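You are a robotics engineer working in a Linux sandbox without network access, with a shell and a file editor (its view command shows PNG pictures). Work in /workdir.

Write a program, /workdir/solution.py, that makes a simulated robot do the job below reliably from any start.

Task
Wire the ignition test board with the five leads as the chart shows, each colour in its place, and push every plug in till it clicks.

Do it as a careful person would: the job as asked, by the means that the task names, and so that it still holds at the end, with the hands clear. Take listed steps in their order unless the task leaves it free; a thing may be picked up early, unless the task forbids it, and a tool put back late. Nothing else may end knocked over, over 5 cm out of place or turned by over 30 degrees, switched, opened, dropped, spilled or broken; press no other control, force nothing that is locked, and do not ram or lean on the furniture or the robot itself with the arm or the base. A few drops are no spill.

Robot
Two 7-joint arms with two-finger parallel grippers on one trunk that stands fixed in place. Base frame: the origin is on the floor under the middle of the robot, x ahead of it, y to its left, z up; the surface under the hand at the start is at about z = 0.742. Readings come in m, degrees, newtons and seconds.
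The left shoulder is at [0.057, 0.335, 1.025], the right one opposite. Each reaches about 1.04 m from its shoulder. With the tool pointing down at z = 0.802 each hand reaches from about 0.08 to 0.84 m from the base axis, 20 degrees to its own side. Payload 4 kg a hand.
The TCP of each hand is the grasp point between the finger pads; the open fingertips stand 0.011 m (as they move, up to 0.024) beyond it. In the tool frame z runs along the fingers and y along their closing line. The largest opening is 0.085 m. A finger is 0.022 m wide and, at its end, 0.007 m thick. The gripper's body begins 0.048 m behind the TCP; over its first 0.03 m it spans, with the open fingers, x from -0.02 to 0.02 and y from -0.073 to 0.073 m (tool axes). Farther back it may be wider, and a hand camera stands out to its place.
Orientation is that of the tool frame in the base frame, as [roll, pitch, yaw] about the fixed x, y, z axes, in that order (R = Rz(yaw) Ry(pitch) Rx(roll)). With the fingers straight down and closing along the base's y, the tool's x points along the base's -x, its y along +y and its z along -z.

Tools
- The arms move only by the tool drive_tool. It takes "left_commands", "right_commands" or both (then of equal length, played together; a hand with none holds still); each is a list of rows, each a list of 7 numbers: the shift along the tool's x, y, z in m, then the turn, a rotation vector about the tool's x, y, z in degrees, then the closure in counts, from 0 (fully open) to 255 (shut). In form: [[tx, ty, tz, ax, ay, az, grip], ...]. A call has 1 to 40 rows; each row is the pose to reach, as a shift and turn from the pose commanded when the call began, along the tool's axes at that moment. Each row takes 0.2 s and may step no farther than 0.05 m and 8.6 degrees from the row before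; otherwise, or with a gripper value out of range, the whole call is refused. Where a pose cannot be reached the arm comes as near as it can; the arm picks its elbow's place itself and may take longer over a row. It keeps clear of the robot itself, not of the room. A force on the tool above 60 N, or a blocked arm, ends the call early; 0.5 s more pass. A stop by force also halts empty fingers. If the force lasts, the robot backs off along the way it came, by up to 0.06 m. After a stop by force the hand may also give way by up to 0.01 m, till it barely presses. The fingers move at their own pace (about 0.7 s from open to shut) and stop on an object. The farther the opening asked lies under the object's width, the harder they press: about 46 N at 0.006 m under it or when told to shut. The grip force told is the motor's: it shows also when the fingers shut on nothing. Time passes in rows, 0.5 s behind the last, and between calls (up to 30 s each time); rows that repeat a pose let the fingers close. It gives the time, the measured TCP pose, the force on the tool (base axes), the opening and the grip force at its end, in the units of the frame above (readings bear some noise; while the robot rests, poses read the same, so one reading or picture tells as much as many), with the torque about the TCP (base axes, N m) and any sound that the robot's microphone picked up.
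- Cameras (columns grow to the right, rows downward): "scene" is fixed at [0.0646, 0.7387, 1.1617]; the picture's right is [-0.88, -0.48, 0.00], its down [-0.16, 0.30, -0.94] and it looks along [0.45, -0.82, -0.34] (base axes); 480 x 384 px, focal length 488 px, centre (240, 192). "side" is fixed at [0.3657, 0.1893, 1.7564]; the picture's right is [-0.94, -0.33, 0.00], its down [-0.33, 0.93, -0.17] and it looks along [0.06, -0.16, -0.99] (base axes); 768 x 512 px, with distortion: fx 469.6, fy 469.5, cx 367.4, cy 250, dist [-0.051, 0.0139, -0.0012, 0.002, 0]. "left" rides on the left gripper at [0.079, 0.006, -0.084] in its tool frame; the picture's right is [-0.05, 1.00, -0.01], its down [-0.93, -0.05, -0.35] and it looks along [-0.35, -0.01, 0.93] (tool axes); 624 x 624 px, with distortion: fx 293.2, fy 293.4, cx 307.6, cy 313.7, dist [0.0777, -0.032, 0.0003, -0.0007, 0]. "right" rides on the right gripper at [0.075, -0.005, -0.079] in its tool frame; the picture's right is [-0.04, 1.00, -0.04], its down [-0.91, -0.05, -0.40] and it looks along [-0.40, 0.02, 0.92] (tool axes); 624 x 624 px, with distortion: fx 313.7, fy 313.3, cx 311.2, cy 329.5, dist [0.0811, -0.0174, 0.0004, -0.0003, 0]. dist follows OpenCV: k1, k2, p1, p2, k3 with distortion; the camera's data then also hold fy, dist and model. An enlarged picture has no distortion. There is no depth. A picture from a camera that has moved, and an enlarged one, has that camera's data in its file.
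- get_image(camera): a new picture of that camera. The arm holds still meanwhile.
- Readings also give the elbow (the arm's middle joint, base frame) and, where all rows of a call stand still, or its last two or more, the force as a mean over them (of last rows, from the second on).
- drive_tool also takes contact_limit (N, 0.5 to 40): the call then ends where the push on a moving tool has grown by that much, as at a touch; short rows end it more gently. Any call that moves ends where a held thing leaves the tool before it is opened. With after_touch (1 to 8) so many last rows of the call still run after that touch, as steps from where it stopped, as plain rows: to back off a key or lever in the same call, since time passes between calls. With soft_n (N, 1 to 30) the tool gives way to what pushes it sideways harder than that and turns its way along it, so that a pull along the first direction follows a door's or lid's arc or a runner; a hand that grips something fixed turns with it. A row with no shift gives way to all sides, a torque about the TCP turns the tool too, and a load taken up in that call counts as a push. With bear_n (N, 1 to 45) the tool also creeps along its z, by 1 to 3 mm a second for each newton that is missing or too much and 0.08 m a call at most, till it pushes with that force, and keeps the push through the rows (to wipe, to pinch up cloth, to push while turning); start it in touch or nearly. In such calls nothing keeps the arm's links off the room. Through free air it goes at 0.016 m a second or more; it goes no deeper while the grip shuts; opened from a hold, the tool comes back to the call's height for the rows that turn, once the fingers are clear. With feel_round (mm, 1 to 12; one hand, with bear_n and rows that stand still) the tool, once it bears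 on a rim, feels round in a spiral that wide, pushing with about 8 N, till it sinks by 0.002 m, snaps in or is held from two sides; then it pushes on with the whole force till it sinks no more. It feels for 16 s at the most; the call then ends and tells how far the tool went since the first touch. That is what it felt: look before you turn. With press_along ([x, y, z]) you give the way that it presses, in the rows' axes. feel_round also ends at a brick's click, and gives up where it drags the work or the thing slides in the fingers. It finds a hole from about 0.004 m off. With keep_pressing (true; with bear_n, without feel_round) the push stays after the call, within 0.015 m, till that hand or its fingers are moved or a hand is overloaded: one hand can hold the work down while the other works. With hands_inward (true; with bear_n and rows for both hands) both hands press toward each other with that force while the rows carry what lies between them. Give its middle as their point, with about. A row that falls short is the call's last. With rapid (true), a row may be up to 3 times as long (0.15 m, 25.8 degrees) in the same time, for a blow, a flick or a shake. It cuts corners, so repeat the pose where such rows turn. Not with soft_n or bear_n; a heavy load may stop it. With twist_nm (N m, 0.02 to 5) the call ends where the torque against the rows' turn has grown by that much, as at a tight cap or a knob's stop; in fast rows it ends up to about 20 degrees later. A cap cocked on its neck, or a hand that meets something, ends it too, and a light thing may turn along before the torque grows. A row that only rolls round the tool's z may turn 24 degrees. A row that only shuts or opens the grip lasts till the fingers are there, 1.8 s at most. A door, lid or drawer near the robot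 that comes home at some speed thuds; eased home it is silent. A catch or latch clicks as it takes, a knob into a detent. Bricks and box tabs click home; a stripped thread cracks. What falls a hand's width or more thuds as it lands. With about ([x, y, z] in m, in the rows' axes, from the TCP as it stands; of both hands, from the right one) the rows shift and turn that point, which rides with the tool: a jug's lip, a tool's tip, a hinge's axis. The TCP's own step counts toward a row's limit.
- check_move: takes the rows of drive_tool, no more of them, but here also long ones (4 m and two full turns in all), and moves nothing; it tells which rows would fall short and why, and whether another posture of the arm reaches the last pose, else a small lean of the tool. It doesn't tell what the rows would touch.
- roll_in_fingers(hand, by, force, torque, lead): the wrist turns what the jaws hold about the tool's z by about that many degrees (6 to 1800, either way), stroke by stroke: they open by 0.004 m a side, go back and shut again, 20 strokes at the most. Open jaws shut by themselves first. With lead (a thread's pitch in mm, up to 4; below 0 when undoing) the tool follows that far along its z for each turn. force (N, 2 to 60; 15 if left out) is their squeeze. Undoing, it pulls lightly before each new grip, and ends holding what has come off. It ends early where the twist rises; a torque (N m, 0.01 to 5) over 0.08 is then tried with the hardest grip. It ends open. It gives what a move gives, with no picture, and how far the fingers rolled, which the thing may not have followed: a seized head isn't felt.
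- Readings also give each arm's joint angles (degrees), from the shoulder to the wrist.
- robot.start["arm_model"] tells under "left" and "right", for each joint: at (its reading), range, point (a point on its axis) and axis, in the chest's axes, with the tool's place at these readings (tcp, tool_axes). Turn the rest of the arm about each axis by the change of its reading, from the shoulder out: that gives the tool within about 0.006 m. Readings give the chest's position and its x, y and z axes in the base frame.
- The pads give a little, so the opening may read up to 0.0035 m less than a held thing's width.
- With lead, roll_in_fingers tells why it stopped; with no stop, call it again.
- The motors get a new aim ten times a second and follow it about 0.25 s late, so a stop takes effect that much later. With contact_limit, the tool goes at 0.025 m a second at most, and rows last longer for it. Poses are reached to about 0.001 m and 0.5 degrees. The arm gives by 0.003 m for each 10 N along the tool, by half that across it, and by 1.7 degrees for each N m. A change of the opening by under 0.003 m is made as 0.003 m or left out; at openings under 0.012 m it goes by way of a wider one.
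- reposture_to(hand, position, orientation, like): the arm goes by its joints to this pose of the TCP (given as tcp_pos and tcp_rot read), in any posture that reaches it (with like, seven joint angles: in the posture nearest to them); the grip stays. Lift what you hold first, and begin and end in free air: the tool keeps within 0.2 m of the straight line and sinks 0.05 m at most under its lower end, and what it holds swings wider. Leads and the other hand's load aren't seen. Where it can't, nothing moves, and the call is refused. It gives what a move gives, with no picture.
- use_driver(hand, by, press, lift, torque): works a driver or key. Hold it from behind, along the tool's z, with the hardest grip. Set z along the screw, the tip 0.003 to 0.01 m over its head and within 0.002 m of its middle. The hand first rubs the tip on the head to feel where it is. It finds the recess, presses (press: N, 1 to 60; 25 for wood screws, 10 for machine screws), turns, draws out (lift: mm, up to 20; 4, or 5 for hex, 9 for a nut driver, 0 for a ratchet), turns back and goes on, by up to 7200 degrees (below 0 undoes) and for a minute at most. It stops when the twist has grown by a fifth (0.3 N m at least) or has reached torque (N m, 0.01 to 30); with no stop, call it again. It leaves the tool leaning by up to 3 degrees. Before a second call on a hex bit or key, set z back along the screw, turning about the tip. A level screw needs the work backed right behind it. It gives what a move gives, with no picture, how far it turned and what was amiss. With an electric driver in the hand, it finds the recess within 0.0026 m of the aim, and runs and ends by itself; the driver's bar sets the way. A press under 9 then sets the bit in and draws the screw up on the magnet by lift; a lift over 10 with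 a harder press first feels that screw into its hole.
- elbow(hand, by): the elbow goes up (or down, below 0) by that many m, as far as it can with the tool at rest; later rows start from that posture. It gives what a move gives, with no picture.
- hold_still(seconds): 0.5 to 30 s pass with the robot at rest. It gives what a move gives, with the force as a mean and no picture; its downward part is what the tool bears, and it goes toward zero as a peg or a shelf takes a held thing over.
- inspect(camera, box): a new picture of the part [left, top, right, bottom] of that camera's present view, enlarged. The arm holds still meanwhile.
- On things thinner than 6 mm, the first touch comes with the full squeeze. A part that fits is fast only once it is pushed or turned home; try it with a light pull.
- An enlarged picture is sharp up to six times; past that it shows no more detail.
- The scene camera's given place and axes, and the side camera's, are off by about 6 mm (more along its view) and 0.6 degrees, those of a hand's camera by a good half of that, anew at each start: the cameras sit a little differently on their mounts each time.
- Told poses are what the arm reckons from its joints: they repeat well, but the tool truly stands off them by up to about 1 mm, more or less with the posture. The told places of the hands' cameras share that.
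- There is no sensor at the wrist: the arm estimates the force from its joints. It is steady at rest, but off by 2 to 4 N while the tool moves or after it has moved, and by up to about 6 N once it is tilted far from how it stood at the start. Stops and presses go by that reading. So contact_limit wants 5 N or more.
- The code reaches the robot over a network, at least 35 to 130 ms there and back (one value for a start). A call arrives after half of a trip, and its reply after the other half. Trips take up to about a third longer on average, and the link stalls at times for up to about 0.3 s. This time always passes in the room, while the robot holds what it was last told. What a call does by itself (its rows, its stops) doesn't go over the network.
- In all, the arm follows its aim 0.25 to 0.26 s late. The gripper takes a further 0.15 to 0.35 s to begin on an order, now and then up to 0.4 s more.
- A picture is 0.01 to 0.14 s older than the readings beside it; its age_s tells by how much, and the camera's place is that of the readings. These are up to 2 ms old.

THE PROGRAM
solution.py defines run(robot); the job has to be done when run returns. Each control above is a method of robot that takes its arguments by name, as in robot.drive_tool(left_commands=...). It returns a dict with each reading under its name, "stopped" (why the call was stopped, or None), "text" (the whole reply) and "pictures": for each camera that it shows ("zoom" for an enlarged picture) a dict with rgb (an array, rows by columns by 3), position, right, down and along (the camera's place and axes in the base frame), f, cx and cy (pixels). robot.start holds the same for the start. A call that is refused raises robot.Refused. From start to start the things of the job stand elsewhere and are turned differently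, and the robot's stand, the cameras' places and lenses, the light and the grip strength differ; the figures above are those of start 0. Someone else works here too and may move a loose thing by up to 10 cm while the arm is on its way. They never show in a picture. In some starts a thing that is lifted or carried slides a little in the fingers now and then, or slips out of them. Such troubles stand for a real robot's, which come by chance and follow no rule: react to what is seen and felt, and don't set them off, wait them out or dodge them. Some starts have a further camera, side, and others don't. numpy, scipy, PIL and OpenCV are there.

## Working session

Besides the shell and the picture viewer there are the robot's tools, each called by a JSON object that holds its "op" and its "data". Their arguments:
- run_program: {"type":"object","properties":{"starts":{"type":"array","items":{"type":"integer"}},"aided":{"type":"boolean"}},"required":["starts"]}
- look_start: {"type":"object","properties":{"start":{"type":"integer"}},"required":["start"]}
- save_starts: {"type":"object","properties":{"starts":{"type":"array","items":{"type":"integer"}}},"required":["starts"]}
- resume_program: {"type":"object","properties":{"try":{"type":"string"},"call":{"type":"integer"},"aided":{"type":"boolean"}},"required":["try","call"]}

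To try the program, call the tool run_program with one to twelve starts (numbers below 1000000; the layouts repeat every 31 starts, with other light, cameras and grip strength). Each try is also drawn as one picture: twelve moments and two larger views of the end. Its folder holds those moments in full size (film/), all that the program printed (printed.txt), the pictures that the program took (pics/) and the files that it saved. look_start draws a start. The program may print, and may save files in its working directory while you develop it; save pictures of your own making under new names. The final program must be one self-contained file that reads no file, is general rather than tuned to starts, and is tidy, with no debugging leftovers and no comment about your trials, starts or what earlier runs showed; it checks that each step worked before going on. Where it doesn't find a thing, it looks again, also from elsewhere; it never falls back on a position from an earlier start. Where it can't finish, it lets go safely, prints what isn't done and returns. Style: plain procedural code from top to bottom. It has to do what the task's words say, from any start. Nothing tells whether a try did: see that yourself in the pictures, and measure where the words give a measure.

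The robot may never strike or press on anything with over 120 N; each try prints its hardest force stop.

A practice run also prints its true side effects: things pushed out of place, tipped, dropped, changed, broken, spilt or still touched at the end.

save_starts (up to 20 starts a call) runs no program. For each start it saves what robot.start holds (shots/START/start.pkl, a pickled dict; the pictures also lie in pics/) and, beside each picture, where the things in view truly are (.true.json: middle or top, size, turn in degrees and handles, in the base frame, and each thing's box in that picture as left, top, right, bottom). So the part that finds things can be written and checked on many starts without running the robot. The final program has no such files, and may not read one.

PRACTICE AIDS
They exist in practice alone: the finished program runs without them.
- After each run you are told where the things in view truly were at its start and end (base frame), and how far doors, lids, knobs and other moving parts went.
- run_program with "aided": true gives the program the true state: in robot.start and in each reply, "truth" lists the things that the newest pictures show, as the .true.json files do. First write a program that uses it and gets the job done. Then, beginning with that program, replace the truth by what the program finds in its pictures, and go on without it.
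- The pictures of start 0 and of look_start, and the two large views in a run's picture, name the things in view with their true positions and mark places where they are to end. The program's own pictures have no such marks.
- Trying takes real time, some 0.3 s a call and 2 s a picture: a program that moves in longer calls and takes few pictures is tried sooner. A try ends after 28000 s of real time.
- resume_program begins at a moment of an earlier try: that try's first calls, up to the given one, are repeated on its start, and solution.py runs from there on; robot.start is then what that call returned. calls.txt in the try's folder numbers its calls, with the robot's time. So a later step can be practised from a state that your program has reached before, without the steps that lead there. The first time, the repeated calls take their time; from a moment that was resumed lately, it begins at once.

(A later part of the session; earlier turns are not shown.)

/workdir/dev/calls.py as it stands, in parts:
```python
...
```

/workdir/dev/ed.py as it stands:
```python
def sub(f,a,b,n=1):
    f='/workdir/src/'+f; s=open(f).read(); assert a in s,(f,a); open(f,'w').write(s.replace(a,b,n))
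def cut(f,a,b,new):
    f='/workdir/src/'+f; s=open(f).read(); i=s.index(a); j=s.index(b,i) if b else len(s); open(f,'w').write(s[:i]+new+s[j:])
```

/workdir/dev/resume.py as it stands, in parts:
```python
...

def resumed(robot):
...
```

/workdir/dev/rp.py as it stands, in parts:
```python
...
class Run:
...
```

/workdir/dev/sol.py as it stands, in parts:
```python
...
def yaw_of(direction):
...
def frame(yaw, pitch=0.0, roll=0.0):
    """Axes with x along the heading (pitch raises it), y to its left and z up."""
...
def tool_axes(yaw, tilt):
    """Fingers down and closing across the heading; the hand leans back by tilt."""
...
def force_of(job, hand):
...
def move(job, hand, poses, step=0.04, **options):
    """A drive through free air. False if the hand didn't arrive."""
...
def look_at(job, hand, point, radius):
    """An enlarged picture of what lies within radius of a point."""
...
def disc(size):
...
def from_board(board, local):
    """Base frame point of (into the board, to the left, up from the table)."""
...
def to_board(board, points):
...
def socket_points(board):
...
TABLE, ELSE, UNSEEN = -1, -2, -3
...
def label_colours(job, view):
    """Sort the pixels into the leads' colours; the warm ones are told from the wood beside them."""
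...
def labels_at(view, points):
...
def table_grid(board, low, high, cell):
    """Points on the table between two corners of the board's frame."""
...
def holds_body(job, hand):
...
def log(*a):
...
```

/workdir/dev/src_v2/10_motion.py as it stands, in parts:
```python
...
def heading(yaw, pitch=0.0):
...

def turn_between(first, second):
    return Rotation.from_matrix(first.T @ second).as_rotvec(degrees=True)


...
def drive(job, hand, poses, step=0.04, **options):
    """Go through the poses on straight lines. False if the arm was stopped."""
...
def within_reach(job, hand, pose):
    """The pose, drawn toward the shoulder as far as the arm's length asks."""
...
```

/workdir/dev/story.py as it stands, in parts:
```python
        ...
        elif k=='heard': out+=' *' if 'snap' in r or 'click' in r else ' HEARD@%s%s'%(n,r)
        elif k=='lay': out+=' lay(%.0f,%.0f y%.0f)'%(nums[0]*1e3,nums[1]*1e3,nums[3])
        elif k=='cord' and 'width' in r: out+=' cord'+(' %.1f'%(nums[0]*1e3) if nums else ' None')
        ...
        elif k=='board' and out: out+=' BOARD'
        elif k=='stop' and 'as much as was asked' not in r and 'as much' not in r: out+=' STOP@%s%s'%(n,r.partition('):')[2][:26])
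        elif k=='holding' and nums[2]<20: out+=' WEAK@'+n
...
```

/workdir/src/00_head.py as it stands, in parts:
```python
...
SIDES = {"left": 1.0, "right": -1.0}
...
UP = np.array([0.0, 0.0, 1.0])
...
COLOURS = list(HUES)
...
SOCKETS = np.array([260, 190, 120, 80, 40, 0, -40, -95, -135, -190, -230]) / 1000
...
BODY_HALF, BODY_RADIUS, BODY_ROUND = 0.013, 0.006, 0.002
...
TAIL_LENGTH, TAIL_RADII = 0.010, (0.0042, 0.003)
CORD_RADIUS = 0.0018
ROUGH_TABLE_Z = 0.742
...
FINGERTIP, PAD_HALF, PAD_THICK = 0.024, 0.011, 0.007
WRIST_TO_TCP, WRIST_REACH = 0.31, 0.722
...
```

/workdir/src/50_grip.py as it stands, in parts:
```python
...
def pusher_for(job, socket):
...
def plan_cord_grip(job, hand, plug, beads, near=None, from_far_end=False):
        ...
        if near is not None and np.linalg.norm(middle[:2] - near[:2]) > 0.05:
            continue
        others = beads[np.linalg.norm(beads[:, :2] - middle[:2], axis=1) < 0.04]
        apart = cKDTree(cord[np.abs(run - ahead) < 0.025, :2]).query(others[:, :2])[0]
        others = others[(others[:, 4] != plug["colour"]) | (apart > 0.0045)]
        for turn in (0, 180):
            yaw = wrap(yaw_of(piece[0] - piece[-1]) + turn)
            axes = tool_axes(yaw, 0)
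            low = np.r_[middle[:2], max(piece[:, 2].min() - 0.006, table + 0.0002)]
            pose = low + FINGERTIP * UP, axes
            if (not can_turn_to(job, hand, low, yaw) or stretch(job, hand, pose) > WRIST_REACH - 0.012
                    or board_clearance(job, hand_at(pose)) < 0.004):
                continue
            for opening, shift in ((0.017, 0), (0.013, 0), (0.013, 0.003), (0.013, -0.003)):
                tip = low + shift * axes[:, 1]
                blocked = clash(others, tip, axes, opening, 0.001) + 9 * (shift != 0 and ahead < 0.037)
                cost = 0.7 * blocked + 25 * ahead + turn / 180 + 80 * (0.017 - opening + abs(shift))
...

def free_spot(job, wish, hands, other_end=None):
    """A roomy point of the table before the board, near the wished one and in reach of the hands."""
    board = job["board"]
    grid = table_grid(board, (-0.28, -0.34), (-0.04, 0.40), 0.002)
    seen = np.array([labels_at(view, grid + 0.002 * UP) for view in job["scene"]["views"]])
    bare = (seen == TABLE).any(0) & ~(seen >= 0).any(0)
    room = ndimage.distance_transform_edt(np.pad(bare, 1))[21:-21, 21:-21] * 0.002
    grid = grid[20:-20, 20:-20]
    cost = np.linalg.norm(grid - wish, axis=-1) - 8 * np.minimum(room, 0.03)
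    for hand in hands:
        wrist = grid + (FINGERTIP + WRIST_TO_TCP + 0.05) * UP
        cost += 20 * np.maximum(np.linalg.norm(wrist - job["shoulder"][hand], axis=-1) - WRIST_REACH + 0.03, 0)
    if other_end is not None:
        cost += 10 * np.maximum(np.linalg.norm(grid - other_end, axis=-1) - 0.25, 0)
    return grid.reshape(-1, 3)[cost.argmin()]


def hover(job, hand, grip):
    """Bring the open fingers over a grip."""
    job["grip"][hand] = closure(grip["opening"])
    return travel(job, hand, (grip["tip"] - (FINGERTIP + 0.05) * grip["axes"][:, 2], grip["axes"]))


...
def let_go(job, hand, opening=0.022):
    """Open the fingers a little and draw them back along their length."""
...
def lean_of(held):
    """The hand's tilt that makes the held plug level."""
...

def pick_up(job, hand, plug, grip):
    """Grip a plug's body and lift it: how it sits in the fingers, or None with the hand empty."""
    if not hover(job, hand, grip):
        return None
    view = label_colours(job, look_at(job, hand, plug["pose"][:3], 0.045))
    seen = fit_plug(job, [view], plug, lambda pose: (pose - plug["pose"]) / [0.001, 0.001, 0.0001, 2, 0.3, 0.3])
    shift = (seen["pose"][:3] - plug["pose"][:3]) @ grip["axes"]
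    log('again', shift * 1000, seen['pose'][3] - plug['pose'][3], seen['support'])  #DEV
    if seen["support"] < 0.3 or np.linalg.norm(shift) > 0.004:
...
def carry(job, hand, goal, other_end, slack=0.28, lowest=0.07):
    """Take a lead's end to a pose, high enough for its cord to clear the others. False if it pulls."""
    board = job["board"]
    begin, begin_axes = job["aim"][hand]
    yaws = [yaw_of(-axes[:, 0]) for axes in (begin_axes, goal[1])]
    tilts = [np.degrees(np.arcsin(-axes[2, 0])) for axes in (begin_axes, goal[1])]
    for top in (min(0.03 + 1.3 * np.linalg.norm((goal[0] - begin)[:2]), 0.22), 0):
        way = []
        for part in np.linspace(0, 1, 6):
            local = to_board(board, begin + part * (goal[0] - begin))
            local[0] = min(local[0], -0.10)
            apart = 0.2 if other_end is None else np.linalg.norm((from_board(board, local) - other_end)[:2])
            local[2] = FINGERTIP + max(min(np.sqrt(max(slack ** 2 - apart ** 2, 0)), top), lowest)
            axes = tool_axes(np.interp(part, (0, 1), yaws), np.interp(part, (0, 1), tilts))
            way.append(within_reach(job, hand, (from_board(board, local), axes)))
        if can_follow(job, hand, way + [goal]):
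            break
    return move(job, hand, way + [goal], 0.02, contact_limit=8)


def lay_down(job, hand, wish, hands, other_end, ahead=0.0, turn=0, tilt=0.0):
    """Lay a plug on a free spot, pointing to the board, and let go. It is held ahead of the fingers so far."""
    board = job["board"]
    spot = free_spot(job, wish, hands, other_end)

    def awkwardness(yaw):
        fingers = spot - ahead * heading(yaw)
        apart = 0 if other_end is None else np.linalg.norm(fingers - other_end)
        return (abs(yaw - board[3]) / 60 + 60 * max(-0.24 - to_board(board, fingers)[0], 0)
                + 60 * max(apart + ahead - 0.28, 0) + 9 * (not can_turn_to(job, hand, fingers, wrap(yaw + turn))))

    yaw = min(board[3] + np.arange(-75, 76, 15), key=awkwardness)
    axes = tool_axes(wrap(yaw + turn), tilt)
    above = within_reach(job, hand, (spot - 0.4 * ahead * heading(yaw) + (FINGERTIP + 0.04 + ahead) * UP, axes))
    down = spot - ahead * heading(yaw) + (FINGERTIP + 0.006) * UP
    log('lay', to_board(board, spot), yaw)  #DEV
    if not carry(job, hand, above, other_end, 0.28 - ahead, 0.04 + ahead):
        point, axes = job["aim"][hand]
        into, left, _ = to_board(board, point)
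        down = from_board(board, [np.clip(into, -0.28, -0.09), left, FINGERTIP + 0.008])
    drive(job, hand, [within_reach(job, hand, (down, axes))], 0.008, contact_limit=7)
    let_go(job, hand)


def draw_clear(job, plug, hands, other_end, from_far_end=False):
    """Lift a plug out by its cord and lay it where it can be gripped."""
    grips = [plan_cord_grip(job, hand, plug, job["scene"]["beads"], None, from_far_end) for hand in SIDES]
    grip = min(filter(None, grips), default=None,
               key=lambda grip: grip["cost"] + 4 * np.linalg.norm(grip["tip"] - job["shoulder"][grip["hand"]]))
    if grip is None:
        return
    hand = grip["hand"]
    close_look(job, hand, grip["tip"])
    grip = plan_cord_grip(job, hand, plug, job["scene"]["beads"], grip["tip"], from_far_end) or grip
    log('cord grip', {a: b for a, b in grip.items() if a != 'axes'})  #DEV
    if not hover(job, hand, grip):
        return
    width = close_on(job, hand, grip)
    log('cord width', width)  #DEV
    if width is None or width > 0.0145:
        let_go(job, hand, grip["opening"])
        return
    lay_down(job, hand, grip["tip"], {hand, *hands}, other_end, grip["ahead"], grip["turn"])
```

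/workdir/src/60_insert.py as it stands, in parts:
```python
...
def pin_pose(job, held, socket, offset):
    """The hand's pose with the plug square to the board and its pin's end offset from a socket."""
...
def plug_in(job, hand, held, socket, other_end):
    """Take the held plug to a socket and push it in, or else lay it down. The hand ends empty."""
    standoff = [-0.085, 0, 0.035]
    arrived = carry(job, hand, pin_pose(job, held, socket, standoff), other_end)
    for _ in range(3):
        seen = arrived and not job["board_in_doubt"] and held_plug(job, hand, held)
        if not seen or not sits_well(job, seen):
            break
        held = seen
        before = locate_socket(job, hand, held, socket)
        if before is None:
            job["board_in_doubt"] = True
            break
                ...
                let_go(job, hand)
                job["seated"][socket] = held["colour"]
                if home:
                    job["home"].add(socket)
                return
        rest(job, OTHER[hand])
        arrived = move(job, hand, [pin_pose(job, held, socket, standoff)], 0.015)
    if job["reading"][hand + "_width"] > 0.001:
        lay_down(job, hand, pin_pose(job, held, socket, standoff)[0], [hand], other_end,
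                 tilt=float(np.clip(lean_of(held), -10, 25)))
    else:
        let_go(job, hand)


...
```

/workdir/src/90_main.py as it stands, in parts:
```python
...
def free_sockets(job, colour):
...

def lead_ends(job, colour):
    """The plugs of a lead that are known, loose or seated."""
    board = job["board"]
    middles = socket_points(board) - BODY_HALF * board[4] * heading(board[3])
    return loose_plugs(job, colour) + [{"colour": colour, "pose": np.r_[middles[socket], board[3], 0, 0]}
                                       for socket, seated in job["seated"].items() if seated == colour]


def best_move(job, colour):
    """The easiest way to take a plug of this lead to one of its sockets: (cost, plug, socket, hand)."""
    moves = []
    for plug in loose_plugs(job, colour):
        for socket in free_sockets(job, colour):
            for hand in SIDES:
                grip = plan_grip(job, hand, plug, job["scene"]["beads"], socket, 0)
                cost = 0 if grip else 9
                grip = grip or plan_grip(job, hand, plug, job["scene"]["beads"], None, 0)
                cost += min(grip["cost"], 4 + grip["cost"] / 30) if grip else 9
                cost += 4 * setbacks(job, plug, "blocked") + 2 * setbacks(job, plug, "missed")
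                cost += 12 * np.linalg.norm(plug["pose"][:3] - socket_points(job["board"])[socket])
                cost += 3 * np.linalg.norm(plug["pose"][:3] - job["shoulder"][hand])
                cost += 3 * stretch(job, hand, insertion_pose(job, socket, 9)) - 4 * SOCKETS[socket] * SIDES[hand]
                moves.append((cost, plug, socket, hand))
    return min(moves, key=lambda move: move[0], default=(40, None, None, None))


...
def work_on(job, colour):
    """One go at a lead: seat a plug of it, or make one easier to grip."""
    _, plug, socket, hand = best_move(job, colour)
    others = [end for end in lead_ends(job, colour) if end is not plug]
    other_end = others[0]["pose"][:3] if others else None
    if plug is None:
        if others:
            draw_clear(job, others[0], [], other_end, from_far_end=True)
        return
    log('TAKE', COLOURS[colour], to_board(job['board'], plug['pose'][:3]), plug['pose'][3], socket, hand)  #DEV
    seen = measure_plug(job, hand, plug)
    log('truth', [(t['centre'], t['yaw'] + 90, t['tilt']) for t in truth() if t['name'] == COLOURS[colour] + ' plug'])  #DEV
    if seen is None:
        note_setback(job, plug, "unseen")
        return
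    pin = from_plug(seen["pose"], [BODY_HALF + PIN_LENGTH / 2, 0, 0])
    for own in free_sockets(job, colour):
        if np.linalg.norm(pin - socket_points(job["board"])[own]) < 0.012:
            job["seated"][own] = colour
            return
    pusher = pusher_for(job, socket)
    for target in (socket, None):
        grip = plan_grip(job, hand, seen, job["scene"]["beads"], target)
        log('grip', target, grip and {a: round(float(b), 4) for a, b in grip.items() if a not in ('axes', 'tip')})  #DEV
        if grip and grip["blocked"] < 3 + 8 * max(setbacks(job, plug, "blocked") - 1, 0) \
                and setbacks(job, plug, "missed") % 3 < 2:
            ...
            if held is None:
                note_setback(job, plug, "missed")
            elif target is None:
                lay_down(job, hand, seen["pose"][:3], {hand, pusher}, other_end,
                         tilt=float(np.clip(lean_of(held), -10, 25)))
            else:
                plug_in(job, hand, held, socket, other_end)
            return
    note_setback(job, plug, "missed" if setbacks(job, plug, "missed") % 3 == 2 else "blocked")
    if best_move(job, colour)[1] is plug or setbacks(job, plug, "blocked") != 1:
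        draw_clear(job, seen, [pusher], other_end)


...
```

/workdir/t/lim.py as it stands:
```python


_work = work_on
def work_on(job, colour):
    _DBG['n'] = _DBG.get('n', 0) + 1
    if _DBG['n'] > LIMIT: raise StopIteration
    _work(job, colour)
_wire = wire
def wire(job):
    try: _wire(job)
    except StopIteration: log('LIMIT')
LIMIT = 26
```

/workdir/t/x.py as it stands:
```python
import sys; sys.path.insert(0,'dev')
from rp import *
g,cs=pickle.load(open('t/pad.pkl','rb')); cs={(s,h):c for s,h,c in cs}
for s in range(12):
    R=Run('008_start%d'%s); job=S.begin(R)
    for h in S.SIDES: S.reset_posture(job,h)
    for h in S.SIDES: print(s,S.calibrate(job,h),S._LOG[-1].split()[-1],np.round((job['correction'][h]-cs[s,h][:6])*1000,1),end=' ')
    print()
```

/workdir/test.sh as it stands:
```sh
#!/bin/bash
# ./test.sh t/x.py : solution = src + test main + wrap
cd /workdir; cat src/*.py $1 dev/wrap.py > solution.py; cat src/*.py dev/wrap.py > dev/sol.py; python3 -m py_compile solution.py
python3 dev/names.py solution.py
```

View /workdir/v/a.png

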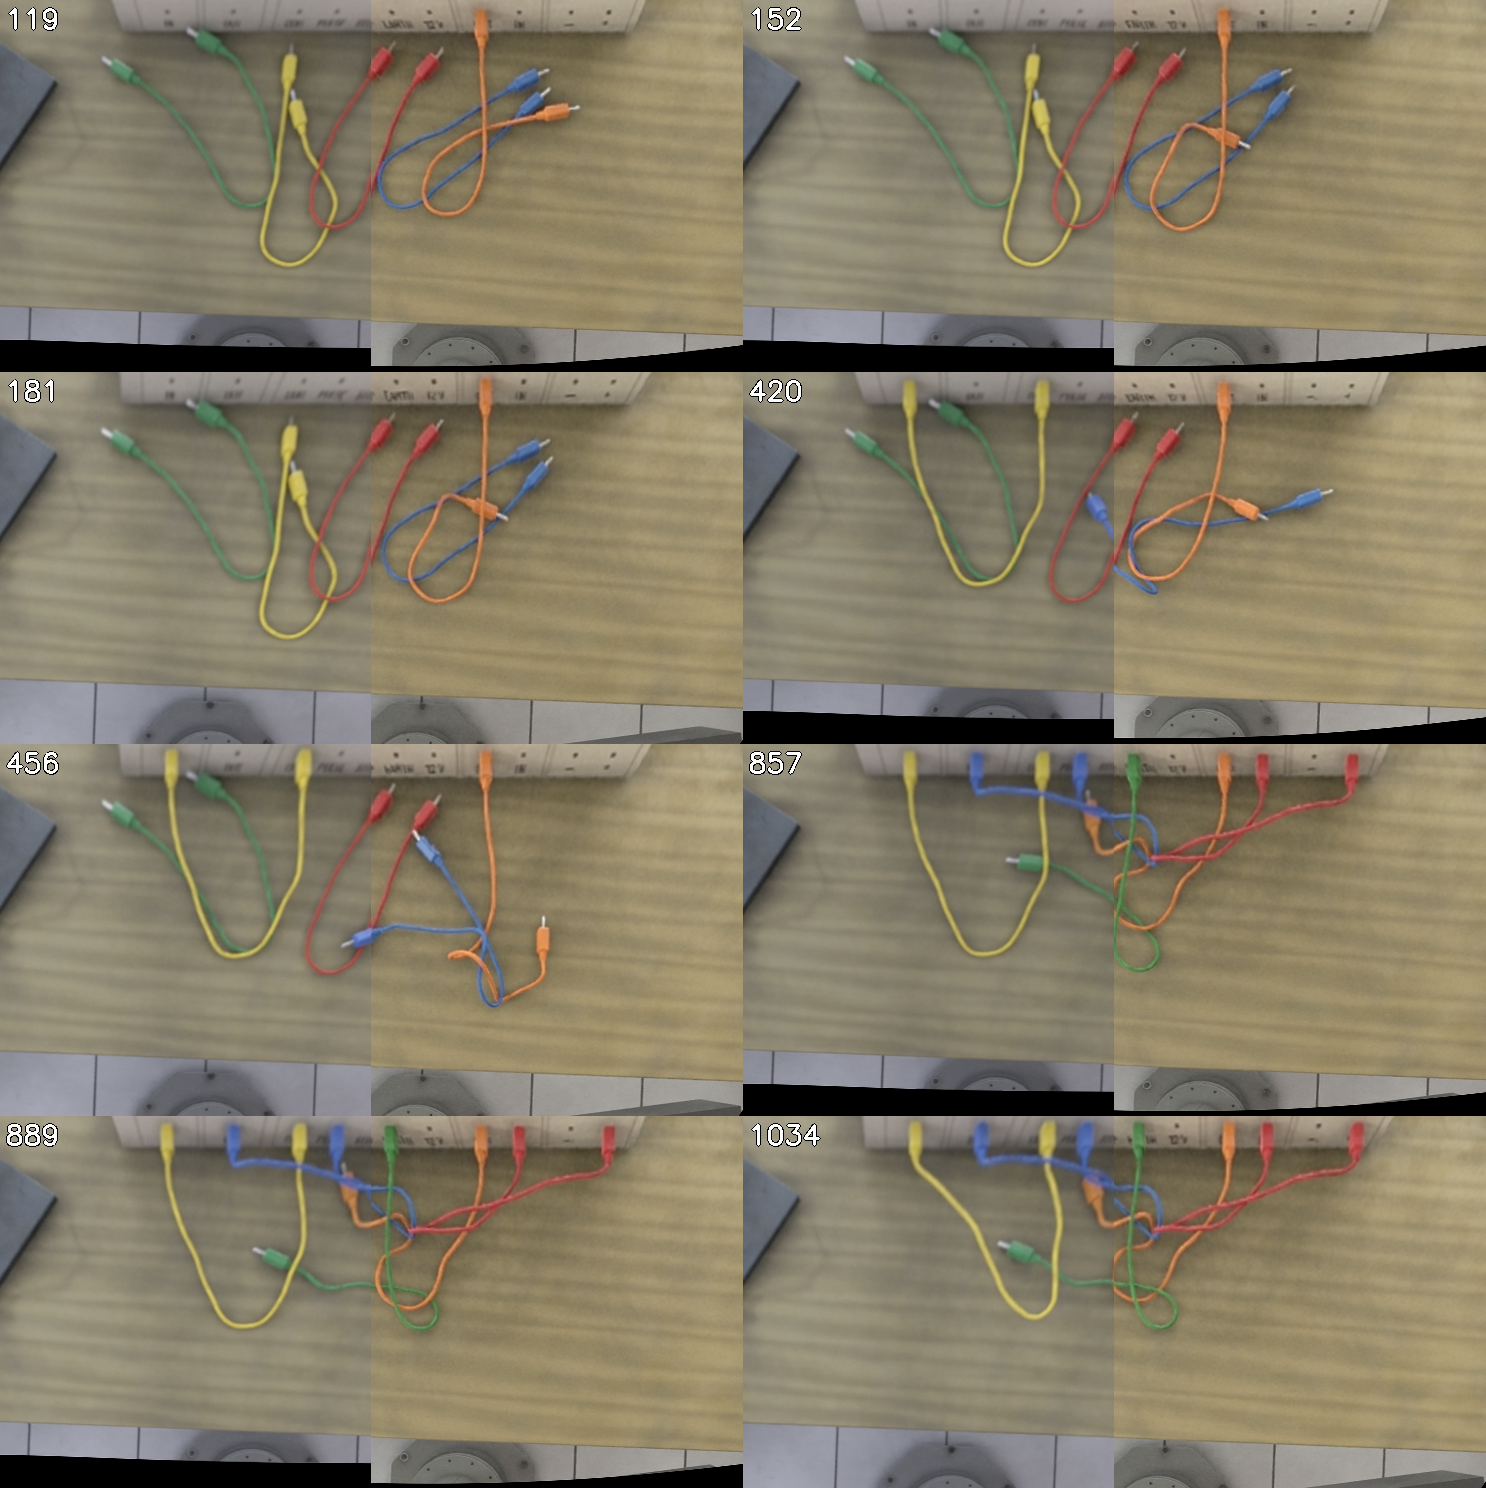

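```bash
cd /workdir && python3 dev/calls.py runs/026_start8 462 467 | cut -c1-100; python3 - <<'E'
import sys; sys.path.insert(0,'/workdir/dev')
from rp import *
R=Run('026_start8'); print(R.job(400)['shoulder'], R.job(400)['board']); print([t for t in R.start['truth'] if t['name']=='green lead'])
E
cat > t/hang.py <<'E'

def run(robot):
    job = resumed(robot)
    hand = [h for h in SIDES if holds_body(job, h)][0]
    board = job["board"]; F = frame(board[3])
    point, axes = job['aim'][hand]
    yaw0 = yaw_of(-axes[:, 0]); foot = np.r_[point[:2], board[2]]
    for h in (0.12, 0.22, 0.32, 0.42, 0.52, 0.521):
        part = min(h / 0.42, 1)
        axes = tool_axes(yaw0 + part * (board[3] - yaw0), 10 + 35 * part)
        ok = move(job, hand, [(foot + h * UP - FINGERTIP * axes[:, 2], axes)], 0.02, contact_limit=8)
        r = robot.get_image(camera='scene')
        tip = foot + h * UP
        print(h, ok, force_of(job, hand), np.round(job['reading'][hand + '_joint angles']), [np.round((np.array(t['centre']) - tip) @ F * 1000).tolist() for t in r.get('truth', []) if t['name'] == 'green plug'])
E
python3 dev/resume.py t/hang.py 026_start8:465
```

```text
462 dri l [0.5224, 0.221, 0.7757] yaw -45 tilt 10 ([-0.9, 1.1, 0.4], 0.0246)  
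463 dri l [0.5224, 0.221, 0.7758] yaw -46 tilt 10 ([-0.8, 1.8, 0.6], 0.0117)  
464 dri l [0.5071, 0.2366, 0.7758] yaw -46 tilt 10 ([0.1, 1.0, 0.5], 0.0117)  
465 dri l [0.5049, 0.2392, 0.8003] yaw -46 tilt 10 ([0.0, 1.3, 1.1], 0.0117)  
466 check_move 
467 dri l [0.4441, -0.0468, 0.8336] yaw -8 tilt 9 ([-1.1, 0.1, 0.8], 0.0117)  
{'left': array([0.0596, 0.3353, 1.0247]), 'right': array([ 0.0568, -0.3344,  1.0247])} [ 0.5603 -0.0638  0.7493 -8.2621  0.969 ]
[{'name': 'green lead', 'centre': [0.422, 0.215, 0.752], 'corners': [[0.346, 0.214, 0.751], [0.501, 0.143, 0.755], [0.512, 0.232, 0.755], [0.359, 0.248, 0.751]], 'top_z': 0.755}]
```

{"op": "resume_program", "data": {"try": "026_start8", "call": 465, "aided": true}}

```text
start 8: the program ran to its end; ended at 730 s after 12 calls; force stops 0; side effects: ig green lead a is still touched; picture: runs/027_start8/film.png
truly, at the start (base frame, m): red lead middle [0.337, -0.037, 0.752]; red plug middle [0.456, -0.072, 0.755], turned -131.0 degrees; red plug middle [0.405, -0.066, 0.755], turned -47.0 degrees; orange lead middle [0.353, -0.276, 0.752]; orange plug middle [0.456, -0.319, 0.755], turned -126.0 degrees; orange plug middle [0.452, -0.336, 0.755], turned -110.0 degrees; green lead middle [0.422, 0.215, 0.752]; green plug middle [0.528, 0.215, 0.755], turned -135.0 degrees; green plug middle [0.519, 0.13, 0.755], turned -125.0 degrees; blue lead middle [0.338, -0.139, 0.752]; blue plug middle [0.428, -0.118, 0.755], turned -98.0 degrees; blue plug middle [0.467, -0.153, 0.755], turned -101.0 degrees; yellow lead middle [0.385, 0.102, 0.752]; yellow plug middle [0.475, 0.061, 0.755], turned -154.0 degrees; yellow plug middle [0.465, 0.001, 0.755], turned -127.0 degrees; ignition test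 board middle [0.617, -0.048, 0.826], turned -97.0 degrees
truly, at the end (base frame, m): red lead middle [0.426, -0.235, 0.764]; red plug middle [0.531, -0.192, 0.778], turned -98.0 degrees; red plug middle [0.518, -0.283, 0.778], turned -98.0 degrees; orange lead middle [0.353, -0.276, 0.752]; orange plug middle [0.455, -0.319, 0.755], turned -126.0 degrees; orange plug middle [0.452, -0.336, 0.755], turned -110.0 degrees; green lead middle [0.46, 0.245, 1.084]; green plug middle [0.506, 0.24, 1.274], turned -99.0 degrees; green plug middle [0.458, 0.232, 0.878], turned 101.0 degrees; blue lead middle [0.469, 0.079, 0.765]; blue plug middle [0.576, 0.12, 0.778], turned -98.0 degrees; blue plug middle [0.562, 0.015, 0.778], turned -99.0 degrees; yellow lead middle [0.47, 0.133, 0.761]; yellow plug middle [0.586, 0.187, 0.778], turned -98.0 degrees; yellow plug middle [0.567, 0.053, 0.778], turned -98.0 degrees
0.12 True [-0.7  0.9  1.3] [ -44.   44.  -75.  117. -119.  -43.  -28.] [[3.0, -1.0, 4.0], [31.0, -106.0, -114.0]]
0.22 True [0.3 0.2 1.8] [ -58.   34.  -90.  117. -128.  -42.  -30.] [[3.0, -0.0, 5.0], [28.0, -113.0, -212.0]]
0.32 True [-0.2 -0.6  2.1] [ -75.   27. -110.  114. -133.  -46.  -37.] [[3.0, -0.0, 4.0], [21.0, -109.0, -313.0]]
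0.42 True [-0.6 -0.1  2.1] [ -89.   24. -129.  107. -131.  -53.  -46.] [[2.0, 1.0, 5.0], [-19.0, -50.0, -393.0]]
0.52 True [-0.1 -0.7  1.4] [ -86.   22. -132.   88. -137.  -69.  -36.] [[2.0, 1.0, 4.0], [-46.0, -12.0, -392.0]]
0.521 True [ 0.3 -0.6  1.3] [ -86.   22. -132.   88. -137.  -69.  -36.] [[2.0, 1.0, 4.0], [-44.0, -14.0, -392.0]]
```

```bash
cd /workdir && cat > dev/scenes.py <<'E'
import sys,glob,cv2,numpy as np
d=sys.argv[1]; a=int(sys.argv[2]); b=int(sys.argv[3]); cols=int(sys.argv[4]) if len(sys.argv)>4 else 3
f=[x for x in sorted(glob.glob(d+'/pics/*scene.png'),key=lambda x:int(x.split('/')[-1].split('_')[0])) if '/000_' not in x][a:b]
ims=[cv2.imread(x) for x in f]
while len(ims)%cols: ims.append(0*ims[0])
cv2.imwrite('v/a.png',np.vstack([np.hstack(ims[i:i+cols]) for i in range(0,len(ims),cols)]))
E
python3 dev/scenes.py runs/027_start8 0 6
```

```text
(no output)
```

View /workdir/v/a.png

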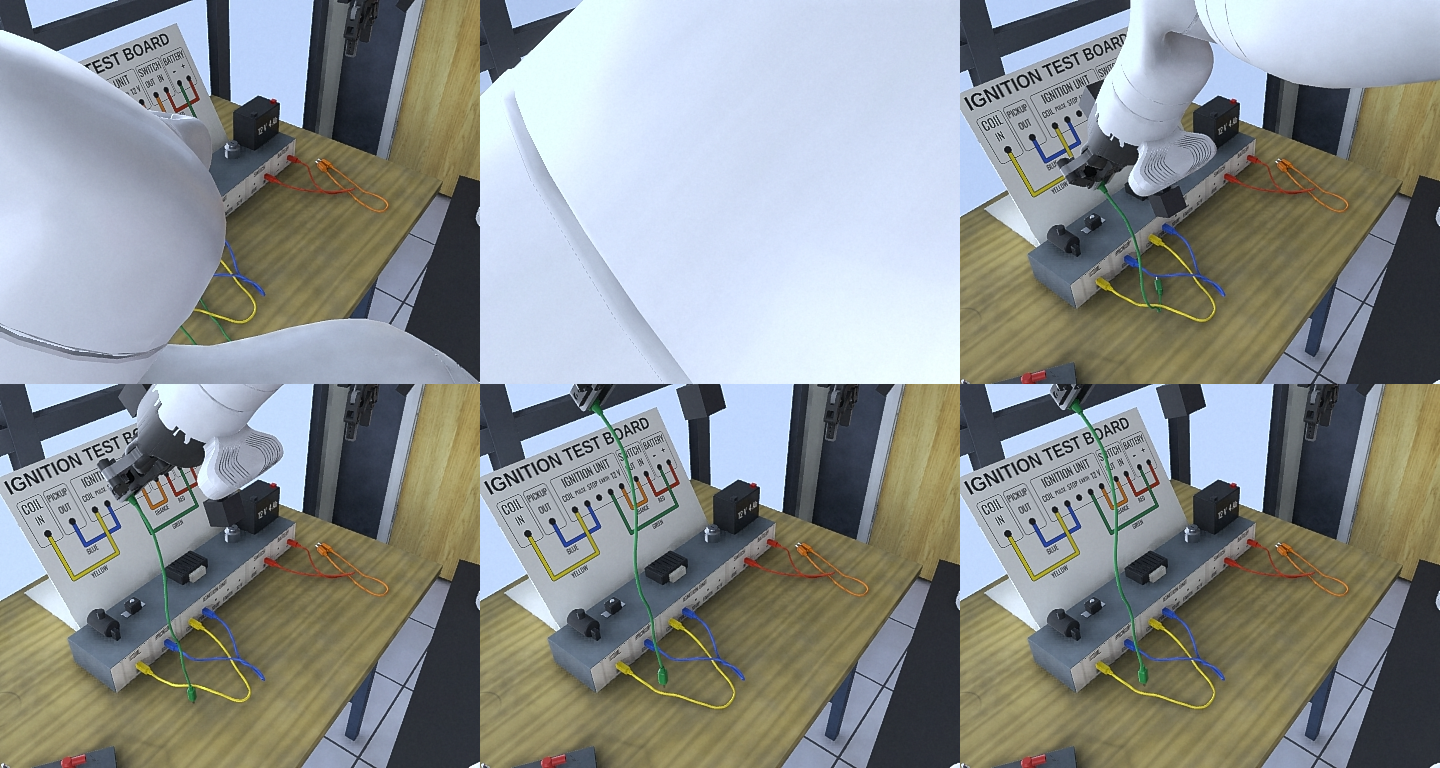

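```bash
cd /workdir && rm -rf dev/src_v3 && cp -r src dev/src_v3 && python3 - <<'E'
import sys; sys.path.insert(0,'dev')
from ed import *
f='50_grip.py'
cut(f,'def free_spot(','def hover(','''def rate_spots(job, views, wish, hands, ignored=TABLE):
    """Points of the table before the board, and how crowded, far from the wished one or out of reach each is."""
    grid = table_grid(job["board"], (-0.28, -0.34), (-0.04, 0.40), 0.002)
    seen = np.array([labels_at(view, grid + 0.002 * UP) for view in views])
    seen[seen == ignored] = TABLE
    bare = cv2.morphologyEx((seen == TABLE).any(0).astype(np.uint8), cv2.MORPH_CLOSE, disc(3)) > (seen >= 0).any(0)
    room = ndimage.distance_transform_edt(np.pad(bare, 1))[21:-21, 21:-21].ravel() * 0.002
    spots = grid[20:-20, 20:-20].reshape(-1, 3)
    cost = np.linalg.norm(spots - wish, axis=1) - np.interp(room, [0, 0.025, 0.04], [0, 0.25, 0.32])
    for hand in hands:
        wrist = spots + (FINGERTIP + WRIST_TO_TCP + 0.05) * UP
        cost += 20 * np.maximum(np.linalg.norm(wrist - job["shoulder"][hand], axis=1) - WRIST_REACH, 0)
    return spots, cost


def free_spot(job, wish, hands, other_end=None):
    """A roomy point of the table, near the wished one and in reach of the hands and the lead."""
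    spots, cost = rate_spots(job, job["scene"]["views"], wish, hands)
    for hand in hands:
        cost += 20 * np.maximum(np.linalg.norm((spots - job["shoulder"][hand])[:, :2], axis=1) - WRIST_REACH + 0.04, 0)
    if other_end is not None:
        cost += 10 * np.maximum(np.linalg.norm(spots - other_end, axis=1) - 0.25, 0)
    return spots[cost.argmin()]


''')
sub(f,'def lay_down(','''def hanging_pose(job, hand, foot, height, trail):
    """The pose from which a lead, trailing the fingers so far, hangs down on a point of the table."""
    yaw = np.clip(yaw_of(foot - job["shoulder"][hand]), -50, 50)
    axes = tool_axes(yaw, 45)
    return foot + trail * heading(yaw) + height * UP - FINGERTIP * axes[:, 2], axes


def lift_out(job, hand, height, trail):
    """Draw the held lead up, out from under the others, till it hangs free. False if it catches."""
    point, axes = job["aim"][hand]
    into, left, _ = to_board(job["board"], point)
    top = hanging_pose(job, hand, from_board(job["board"], [np.clip(into, -0.15, -0.09), left, 0]), height, trail)
    low = point + 0.1 * UP
    way = [within_reach(job, hand, (low + part * (top[0] - low), axes_between(axes, top[1], part)))
           for part in np.linspace(0, 1, 5)]
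    return move(job, hand, way, 0.02, contact_limit=9)


def lay_out(job, hand, colour, goal, socket, ahead=0.0, turn=0):
    """Lift a loose lead clear and come down to a pose so that its far plug ends ready for a socket.

    That plug lands first, on a free spot; the cord is then drawn away from the board and laid in a bow.
    """
    board = job["board"]
    length, trail = HANGING_LENGTH * board[4] - ahead, -0.06 if turn else 0.045
    if not lift_out(job, hand, length + 0.055, trail):
        return False
    end = to_board(board, goal[0] + FINGERTIP * goal[1][:, 2])
    view = label_colours(job, look_at(job, hand, from_board(board, [-0.14, end[1], 0]), 0.29))
    wish = from_board(board, [-0.11, SOCKETS[socket] * board[4], 0])
    spots, cost = rate_spots(job, [view], wish, [pusher_for(job, socket)], colour)
    into, left, _ = to_board(board, spots).T
    cost += 20 * (np.maximum(np.abs(into + 0.135) - 0.035, 0) + np.maximum(np.abs(np.abs(left - end[1]) - 0.16) - 0.08, 0)
                  + np.maximum(np.linalg.norm((spots - job["shoulder"][hand])[:, :2], axis=1) - 0.68, 0))
    into, left = into[cost.argmin()], left[cost.argmin()]
    log('layout', into, left, cost.min())  #DEV
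    top = within_reach(job, hand, hanging_pose(job, hand, from_board(board, [into + 0.055, left, 0]), length + 0.055, trail))
    depth = max((length - into - abs(left - end[1])) / 2, 0.12)
    corners = np.array([to_board(board, top[0] + FINGERTIP * top[1][:, 2])[:2], [-depth, left], [-depth, end[1]], end[:2]])
    run = np.r_[0, np.cumsum(np.linalg.norm(np.diff(corners, axis=0), axis=1))]
    way = []
    for corner, part in zip(corners, run / run[-1]):
        axes = axes_between(top[1], goal[1], min(1.5 * part, 1))
        tip = from_board(board, [*corner, length + part * (end[2] - length)])
        way.append(within_reach(job, hand, (tip - FINGERTIP * axes[:, 2], axes)))
    return move(job, hand, [top] * 4 + way + [goal], 0.02, contact_limit=9)


def lay_down(''')
cut(f,'    yaws = [yaw_of(-axes[:, 0]) for axes in (begin_axes, goal[1])]','    for top in','')
sub(f,'''            axes = tool_axes(np.interp(part, (0, 1), yaws), np.interp(part, (0, 1), tilts))
            way.append(within_reach(job, hand, (from_board(board, local), axes)))''','''            way.append(within_reach(job, hand, (from_board(board, local), axes_between(begin_axes, goal[1], part))))''')
sub('10_motion.py','def turn_between(','''def axes_between(first, second, part):
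    """The tool's axes part of the way, turning by way of straight ahead rather than the shortest way."""
    angles = np.array([[yaw_of(-axes[:, 0]), np.degrees(np.arcsin(-axes[2, 0]))] for axes in (first, second)])
    return tool_axes(*(angles[0] + part * (angles[1] - angles[0])))


def turn_between(''')
sub('00_head.py','CORD_RADIUS = 0.0018','CORD_RADIUS, HANGING_LENGTH = 0.0018, 0.435')
# draw_clear
sub(f,'table + 0.0002)]','table - 0.0004)]')
sub(f,'''def draw_clear(job, plug, hands, other_end, from_far_end=False):
    """Lift a plug out by its cord and lay it where it can be gripped."""''','''def draw_clear(job, plug, socket, other_end, from_far_end=False):
    """Lift a lead by its cord, near a plug, and lay it so that a plug can be gripped."""''')
cut(f,'    lay_down(job, hand, grip["tip"], {hand, *hands}','','''    if other_end is None:
        spread_out(job, hand, plug["colour"], socket, grip["ahead"], grip["turn"])
    else:
        lay_down(job, hand, grip["tip"], {hand, pusher_for(job, socket)}, other_end, grip["ahead"], grip["turn"])
''')
sub(f,'def draw_clear(','''def spread_out(job, hand, colour, socket, ahead=0.0, turn=0, tilt=0.0):
    """Lay a whole lead anew, on top of the others, and let go."""
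    wish = from_board(job["board"], [-0.12, SOCKETS[socket] + 0.12 * SIDES[hand], 0])
    spot = free_spot(job, wish, [hand]) - min(ahead, 0.06) * heading(job["board"][3])
    axes = tool_axes(job["board"][3], tilt)
    if lay_out(job, hand, colour, (spot + (FINGERTIP + 0.04) * UP, axes), socket, ahead, turn):
        drive(job, hand, [(spot + (FINGERTIP + 0.006) * UP, axes)], 0.008, contact_limit=7)
        let_go(job, hand)
    else:
        lay_down(job, hand, job["aim"][hand][0], [hand], None, ahead, turn, tilt)


def draw_clear(''')
f='60_insert.py'
sub(f,'''    arrived = carry(job, hand, pin_pose(job, held, socket, standoff), other_end)
''','''    goal = pin_pose(job, held, socket, standoff)
    far_socket = sum(job["chart"][COLOURS[held["colour"]]]) - socket
    arrived = (other_end is None and lay_out(job, hand, held["colour"], goal, far_socket)
               or carry(job, hand, goal, other_end))
''')
f='90_main.py'
cut(f,'def lead_ends(','def best_move(','''def seated_end(job, colour):
    """The plug of this lead that is in the board already, or None."""
    board = job["board"]
    middles = socket_points(board) - BODY_HALF * board[4] * heading(board[3])
    return next(({"colour": colour, "pose": np.r_[middles[socket], board[3], 0, 0]}
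                 for socket, seated in job["seated"].items() if seated == colour), None)


''')
cut(f,'    others = [end for end in lead_ends','    log(\'TAKE\'','''    seated = seated_end(job, colour)
    other_end = seated["pose"][:3] if seated else None
    if plug is None:
        if seated:
            draw_clear(job, seated, free_sockets(job, colour)[0], other_end, from_far_end=True)
        return
''')
sub(f,'''            elif target is None:
                lay_down(job, hand, seen["pose"][:3], {hand, pusher}, other_end,
                         tilt=float(np.clip(lean_of(held), -10, 25)))
            else:
                plug_in(job, hand, held, socket, other_end)
''','''            elif target is not None:
                plug_in(job, hand, held, socket, other_end)
            elif seated:
                lay_down(job, hand, seen["pose"][:3], {hand, pusher_for(job, socket)}, other_end, tilt=laying_tilt(held))
            else:
                spread_out(job, hand, colour, socket, tilt=laying_tilt(held))
''')
sub(f,'    pusher = pusher_for(job, socket)\n','')
sub(f,'draw_clear(job, seen, [pusher], other_end)','draw_clear(job, seen, socket, other_end)')
sub('60_insert.py','''[hand], other_end,
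                 tilt=float(np.clip(lean_of(held), -10, 25)))''','[hand], other_end, tilt=laying_tilt(held))')
sub('50_grip.py','def pick_up(','''def laying_tilt(held):
    return np.clip(lean_of(held), -10, 25)


def pick_up(''')
E
sed -i "s/        elif k=='lay':/        elif k=='layout': out+=' out(%.0f,%.0f c%.2f)'%(nums[0]*1e3,nums[1]*1e3,nums[2])\n        elif k=='touched' and (nums[2]>5 or 'False' in r): out+=' TOUCH@'+n+r\n        elif k=='lay':/; s/ and 'as much' not in r/ and 'as much' not in r and 'it sank' not in r/; s/if out and not re.fullmatch.*/if out: print(out)/" dev/story.py; ./test.sh t/lim.py
```

```text
(no output)
```

```bash
cd /workdir && python3 - <<'E'
import sys; sys.path.insert(0,'dev')
from ed import *
f='50_grip.py'
sub(f,'''        wrist = spots + (FINGERTIP + WRIST_TO_TCP + 0.05) * UP
        cost += 20 * np.maximum(np.linalg.norm(wrist - job["shoulder"][hand], axis=1) - WRIST_REACH, 0)
''','''        cost += 20 * np.maximum(np.linalg.norm((spots - job["shoulder"][hand])[:, :2], axis=1) - 0.68, 0)
''')
sub(f,'''    for hand in hands:
        cost += 20 * np.maximum(np.linalg.norm((spots - job["shoulder"][hand])[:, :2], axis=1) - WRIST_REACH + 0.04, 0)
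''','')
cut(f,'    spots, cost = rate_spots(job, [view], wish, [pusher','    into, left = into[cost','''    spots, cost = rate_spots(job, [view], wish, {hand, pusher_for(job, socket)}, colour)
    into, left, _ = to_board(board, spots).T
    apart = np.abs(left - end[1])
    cost += 20 * (np.abs(into - np.clip(into, -0.17, -0.10)) + np.abs(apart - np.clip(apart, 0.08, 0.24)))
''')
E
./test.sh t/lim.py
```

```text
(no output)
```

{"op": "run_program", "data": {"starts": [2,4,9], "aided": true}}

```text
start 2: the program ran to its end; ended at 1638 s after 969 calls; force stops 0; side effects: none; picture: runs/028_start2/film.png
truly, at the start (base frame, m): red lead middle [0.428, -0.086, 0.746]; red plug middle [0.525, -0.127, 0.748], turned -133.0 degrees; red plug middle [0.513, -0.174, 0.748], turned -138.0 degrees; orange lead middle [0.323, -0.304, 0.744]; orange plug middle [0.455, -0.298, 0.748], turned -102.0 degrees; orange plug middle [0.41, -0.34, 0.748], turned -88.0 degrees; green lead middle [0.466, 0.043, 0.744]; green plug middle [0.549, 0.146, 0.748], turned -39.0 degrees; green plug middle [0.568, 0.054, 0.748], turned -38.0 degrees; blue lead middle [0.416, -0.176, 0.744]; blue plug middle [0.485, -0.276, 0.748], turned -161.0 degrees; blue plug middle [0.451, -0.27, 0.748], turned -132.0 degrees; yellow lead middle [0.399, -0.019, 0.745]; yellow plug middle [0.529, -0.029, 0.748], turned -103.0 degrees; yellow plug middle [0.481, -0.031, 0.748], turned -82.0 degrees; plug cap middle [0.557, 0.279, 0.774], turned -131.0 degrees
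truly, at the end (base frame, m): red lead middle [0.431, -0.288, 0.758]; red plug middle [0.517, -0.36, 0.77], turned -98.0 degrees; red plug middle [0.528, -0.273, 0.77], turned -97.0 degrees; orange lead middle [0.426, -0.196, 0.755]; orange plug middle [0.54, -0.185, 0.77], turned -98.0 degrees; orange plug middle [0.533, -0.236, 0.77], turned -97.0 degrees; green lead middle [0.429, -0.226, 0.757]; green plug middle [0.544, -0.148, 0.77], turned -97.0 degrees; green plug middle [0.522, -0.323, 0.769], turned -97.0 degrees; blue lead middle [0.459, -0.004, 0.772]; blue plug middle [0.554, -0.075, 0.77], turned -98.0 degrees; blue plug middle [0.567, 0.027, 0.77], turned -93.0 degrees; yellow lead middle [0.469, 0.051, 0.763]; yellow plug middle [0.559, -0.038, 0.77], turned -98.0 degrees; yellow plug middle [0.576, 0.091, 0.77], turned -96.0 degrees; dowel sleeve middle [0.44, 0.412, 0.76], turned -131.0 degrees
10 of 10 plugs are home.

start 4: the program ran to its end; ended at 1644 s after 1013 calls; force stops 0; side effects: none; picture: runs/028_start4/film.png
truly, at the start (base frame, m): red lead middle [0.484, 0.0, 0.749]; red plug middle [0.549, 0.074, 0.752], turned -84.0 degrees; red plug middle [0.619, 0.018, 0.752], turned -73.0 degrees; orange lead middle [0.48, -0.163, 0.749]; orange plug middle [0.605, -0.184, 0.752], turned -99.0 degrees; orange plug middle [0.556, -0.231, 0.752], turned -147.0 degrees; green lead middle [0.428, 0.285, 0.749]; green plug middle [0.558, 0.342, 0.752], turned -76.0 degrees; green plug middle [0.502, 0.285, 0.752], turned -43.0 degrees; blue lead middle [0.481, -0.153, 0.751]; blue plug middle [0.572, -0.083, 0.752], turned -72.0 degrees; blue plug middle [0.595, -0.13, 0.753], turned -45.0 degrees; yellow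 lead middle [0.396, 0.138, 0.749]; yellow plug middle [0.457, 0.196, 0.752], turned -110.0 degrees; yellow plug middle [0.541, 0.116, 0.752], turned -101.0 degrees; dowel sleeve middle [0.38, 0.443, 0.763], turned -69.0 degrees
truly, at the end (base frame, m): red lead middle [0.547, -0.177, 0.758]; red plug middle [0.652, -0.221, 0.777], turned -86.0 degrees; red plug middle [0.644, -0.125, 0.777], turned -85.0 degrees; orange lead middle [0.533, -0.068, 0.759]; orange plug middle [0.641, -0.085, 0.777], turned -86.0 degrees; orange plug middle [0.637, -0.029, 0.777], turned -86.0 degrees; green lead middle [0.476, -0.004, 0.769]; green plug middle [0.449, -0.134, 0.755], turned 15.0 degrees; green plug middle [0.634, 0.011, 0.777], turned -86.0 degrees; blue lead middle [0.52, 0.138, 0.762]; blue plug middle [0.628, 0.092, 0.777], turned -86.0 degrees; blue plug middle [0.62, 0.204, 0.776], turned -134.0 degrees; yellow lead middle [0.511, 0.188, 0.759]; yellow plug middle [0.614, 0.275, 0.777], turned -86.0 degrees; yellow plug middle [0.625, 0.133, 0.777], turned -86.0 degrees; head washer middle [0.427, 0.462, 0.764], turned -69.0 degrees
Not done: the green lead is not home in socket 10 from the left.
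9 of 10 plugs are home.

start 9: the program ran to its end; ended at 2203 s after 1372 calls; force stops 0; side effects: none; picture: runs/028_start9/film.png
truly, at the start (base frame, m): red lead middle [0.353, -0.156, 0.738]; red plug middle [0.458, -0.133, 0.741], turned -68.0 degrees; red plug middle [0.459, -0.113, 0.741], turned -68.0 degrees; orange lead middle [0.302, -0.359, 0.737]; orange plug middle [0.424, -0.325, 0.741], turned -84.0 degrees; orange plug middle [0.403, -0.414, 0.741], turned -102.0 degrees; green lead middle [0.417, 0.053, 0.739]; green plug middle [0.518, 0.082, 0.741], turned -97.0 degrees; green plug middle [0.537, 0.028, 0.741], turned -81.0 degrees; blue lead middle [0.377, -0.221, 0.737]; blue plug middle [0.492, -0.21, 0.741], turned -97.0 degrees; blue plug middle [0.485, -0.261, 0.741], turned -97.0 degrees; yellow lead middle [0.407, 0.014, 0.737]; yellow plug middle [0.502, -0.05, 0.741], turned -127.0 degrees; yellow plug middle [0.491, -0.059, 0.741], turned -122.0 degrees; dowel sleeve middle [0.442, 0.297, 0.753], turned -85.0 degrees
truly, at the end (base frame, m): red lead middle [0.439, -0.39, 0.75]; red plug middle [0.55, -0.367, 0.763], turned 75.0 degrees; red plug middle [0.527, -0.452, 0.763], turned 74.0 degrees; orange lead middle [0.431, -0.253, 0.746]; orange plug middle [0.56, -0.331, 0.763], turned -105.0 degrees; orange plug middle [0.399, -0.315, 0.743], turned -138.0 degrees; green lead middle [0.465, -0.312, 0.759]; green plug middle [0.537, -0.416, 0.763], turned 78.0 degrees; green plug middle [0.584, -0.247, 0.763], turned -105.0 degrees; blue lead middle [0.518, -0.108, 0.746]; blue plug middle [0.603, -0.175, 0.763], turned -106.0 degrees; blue plug middle [0.624, -0.076, 0.763], turned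 -106.0 degrees; yellow lead middle [0.535, -0.057, 0.748]; yellow plug middle [0.612, -0.14, 0.763], turned -105.0 degrees; yellow plug middle [0.647, -0.015, 0.763], turned -105.0 degrees; dowel sleeve middle [0.434, 0.396, 0.753], turned -85.0 degrees
Not done: the orange lead is not home in socket 7 from the left.
Not done: the blue lead is not home in socket 2 from the left.
8 of 10 plugs are home.
```

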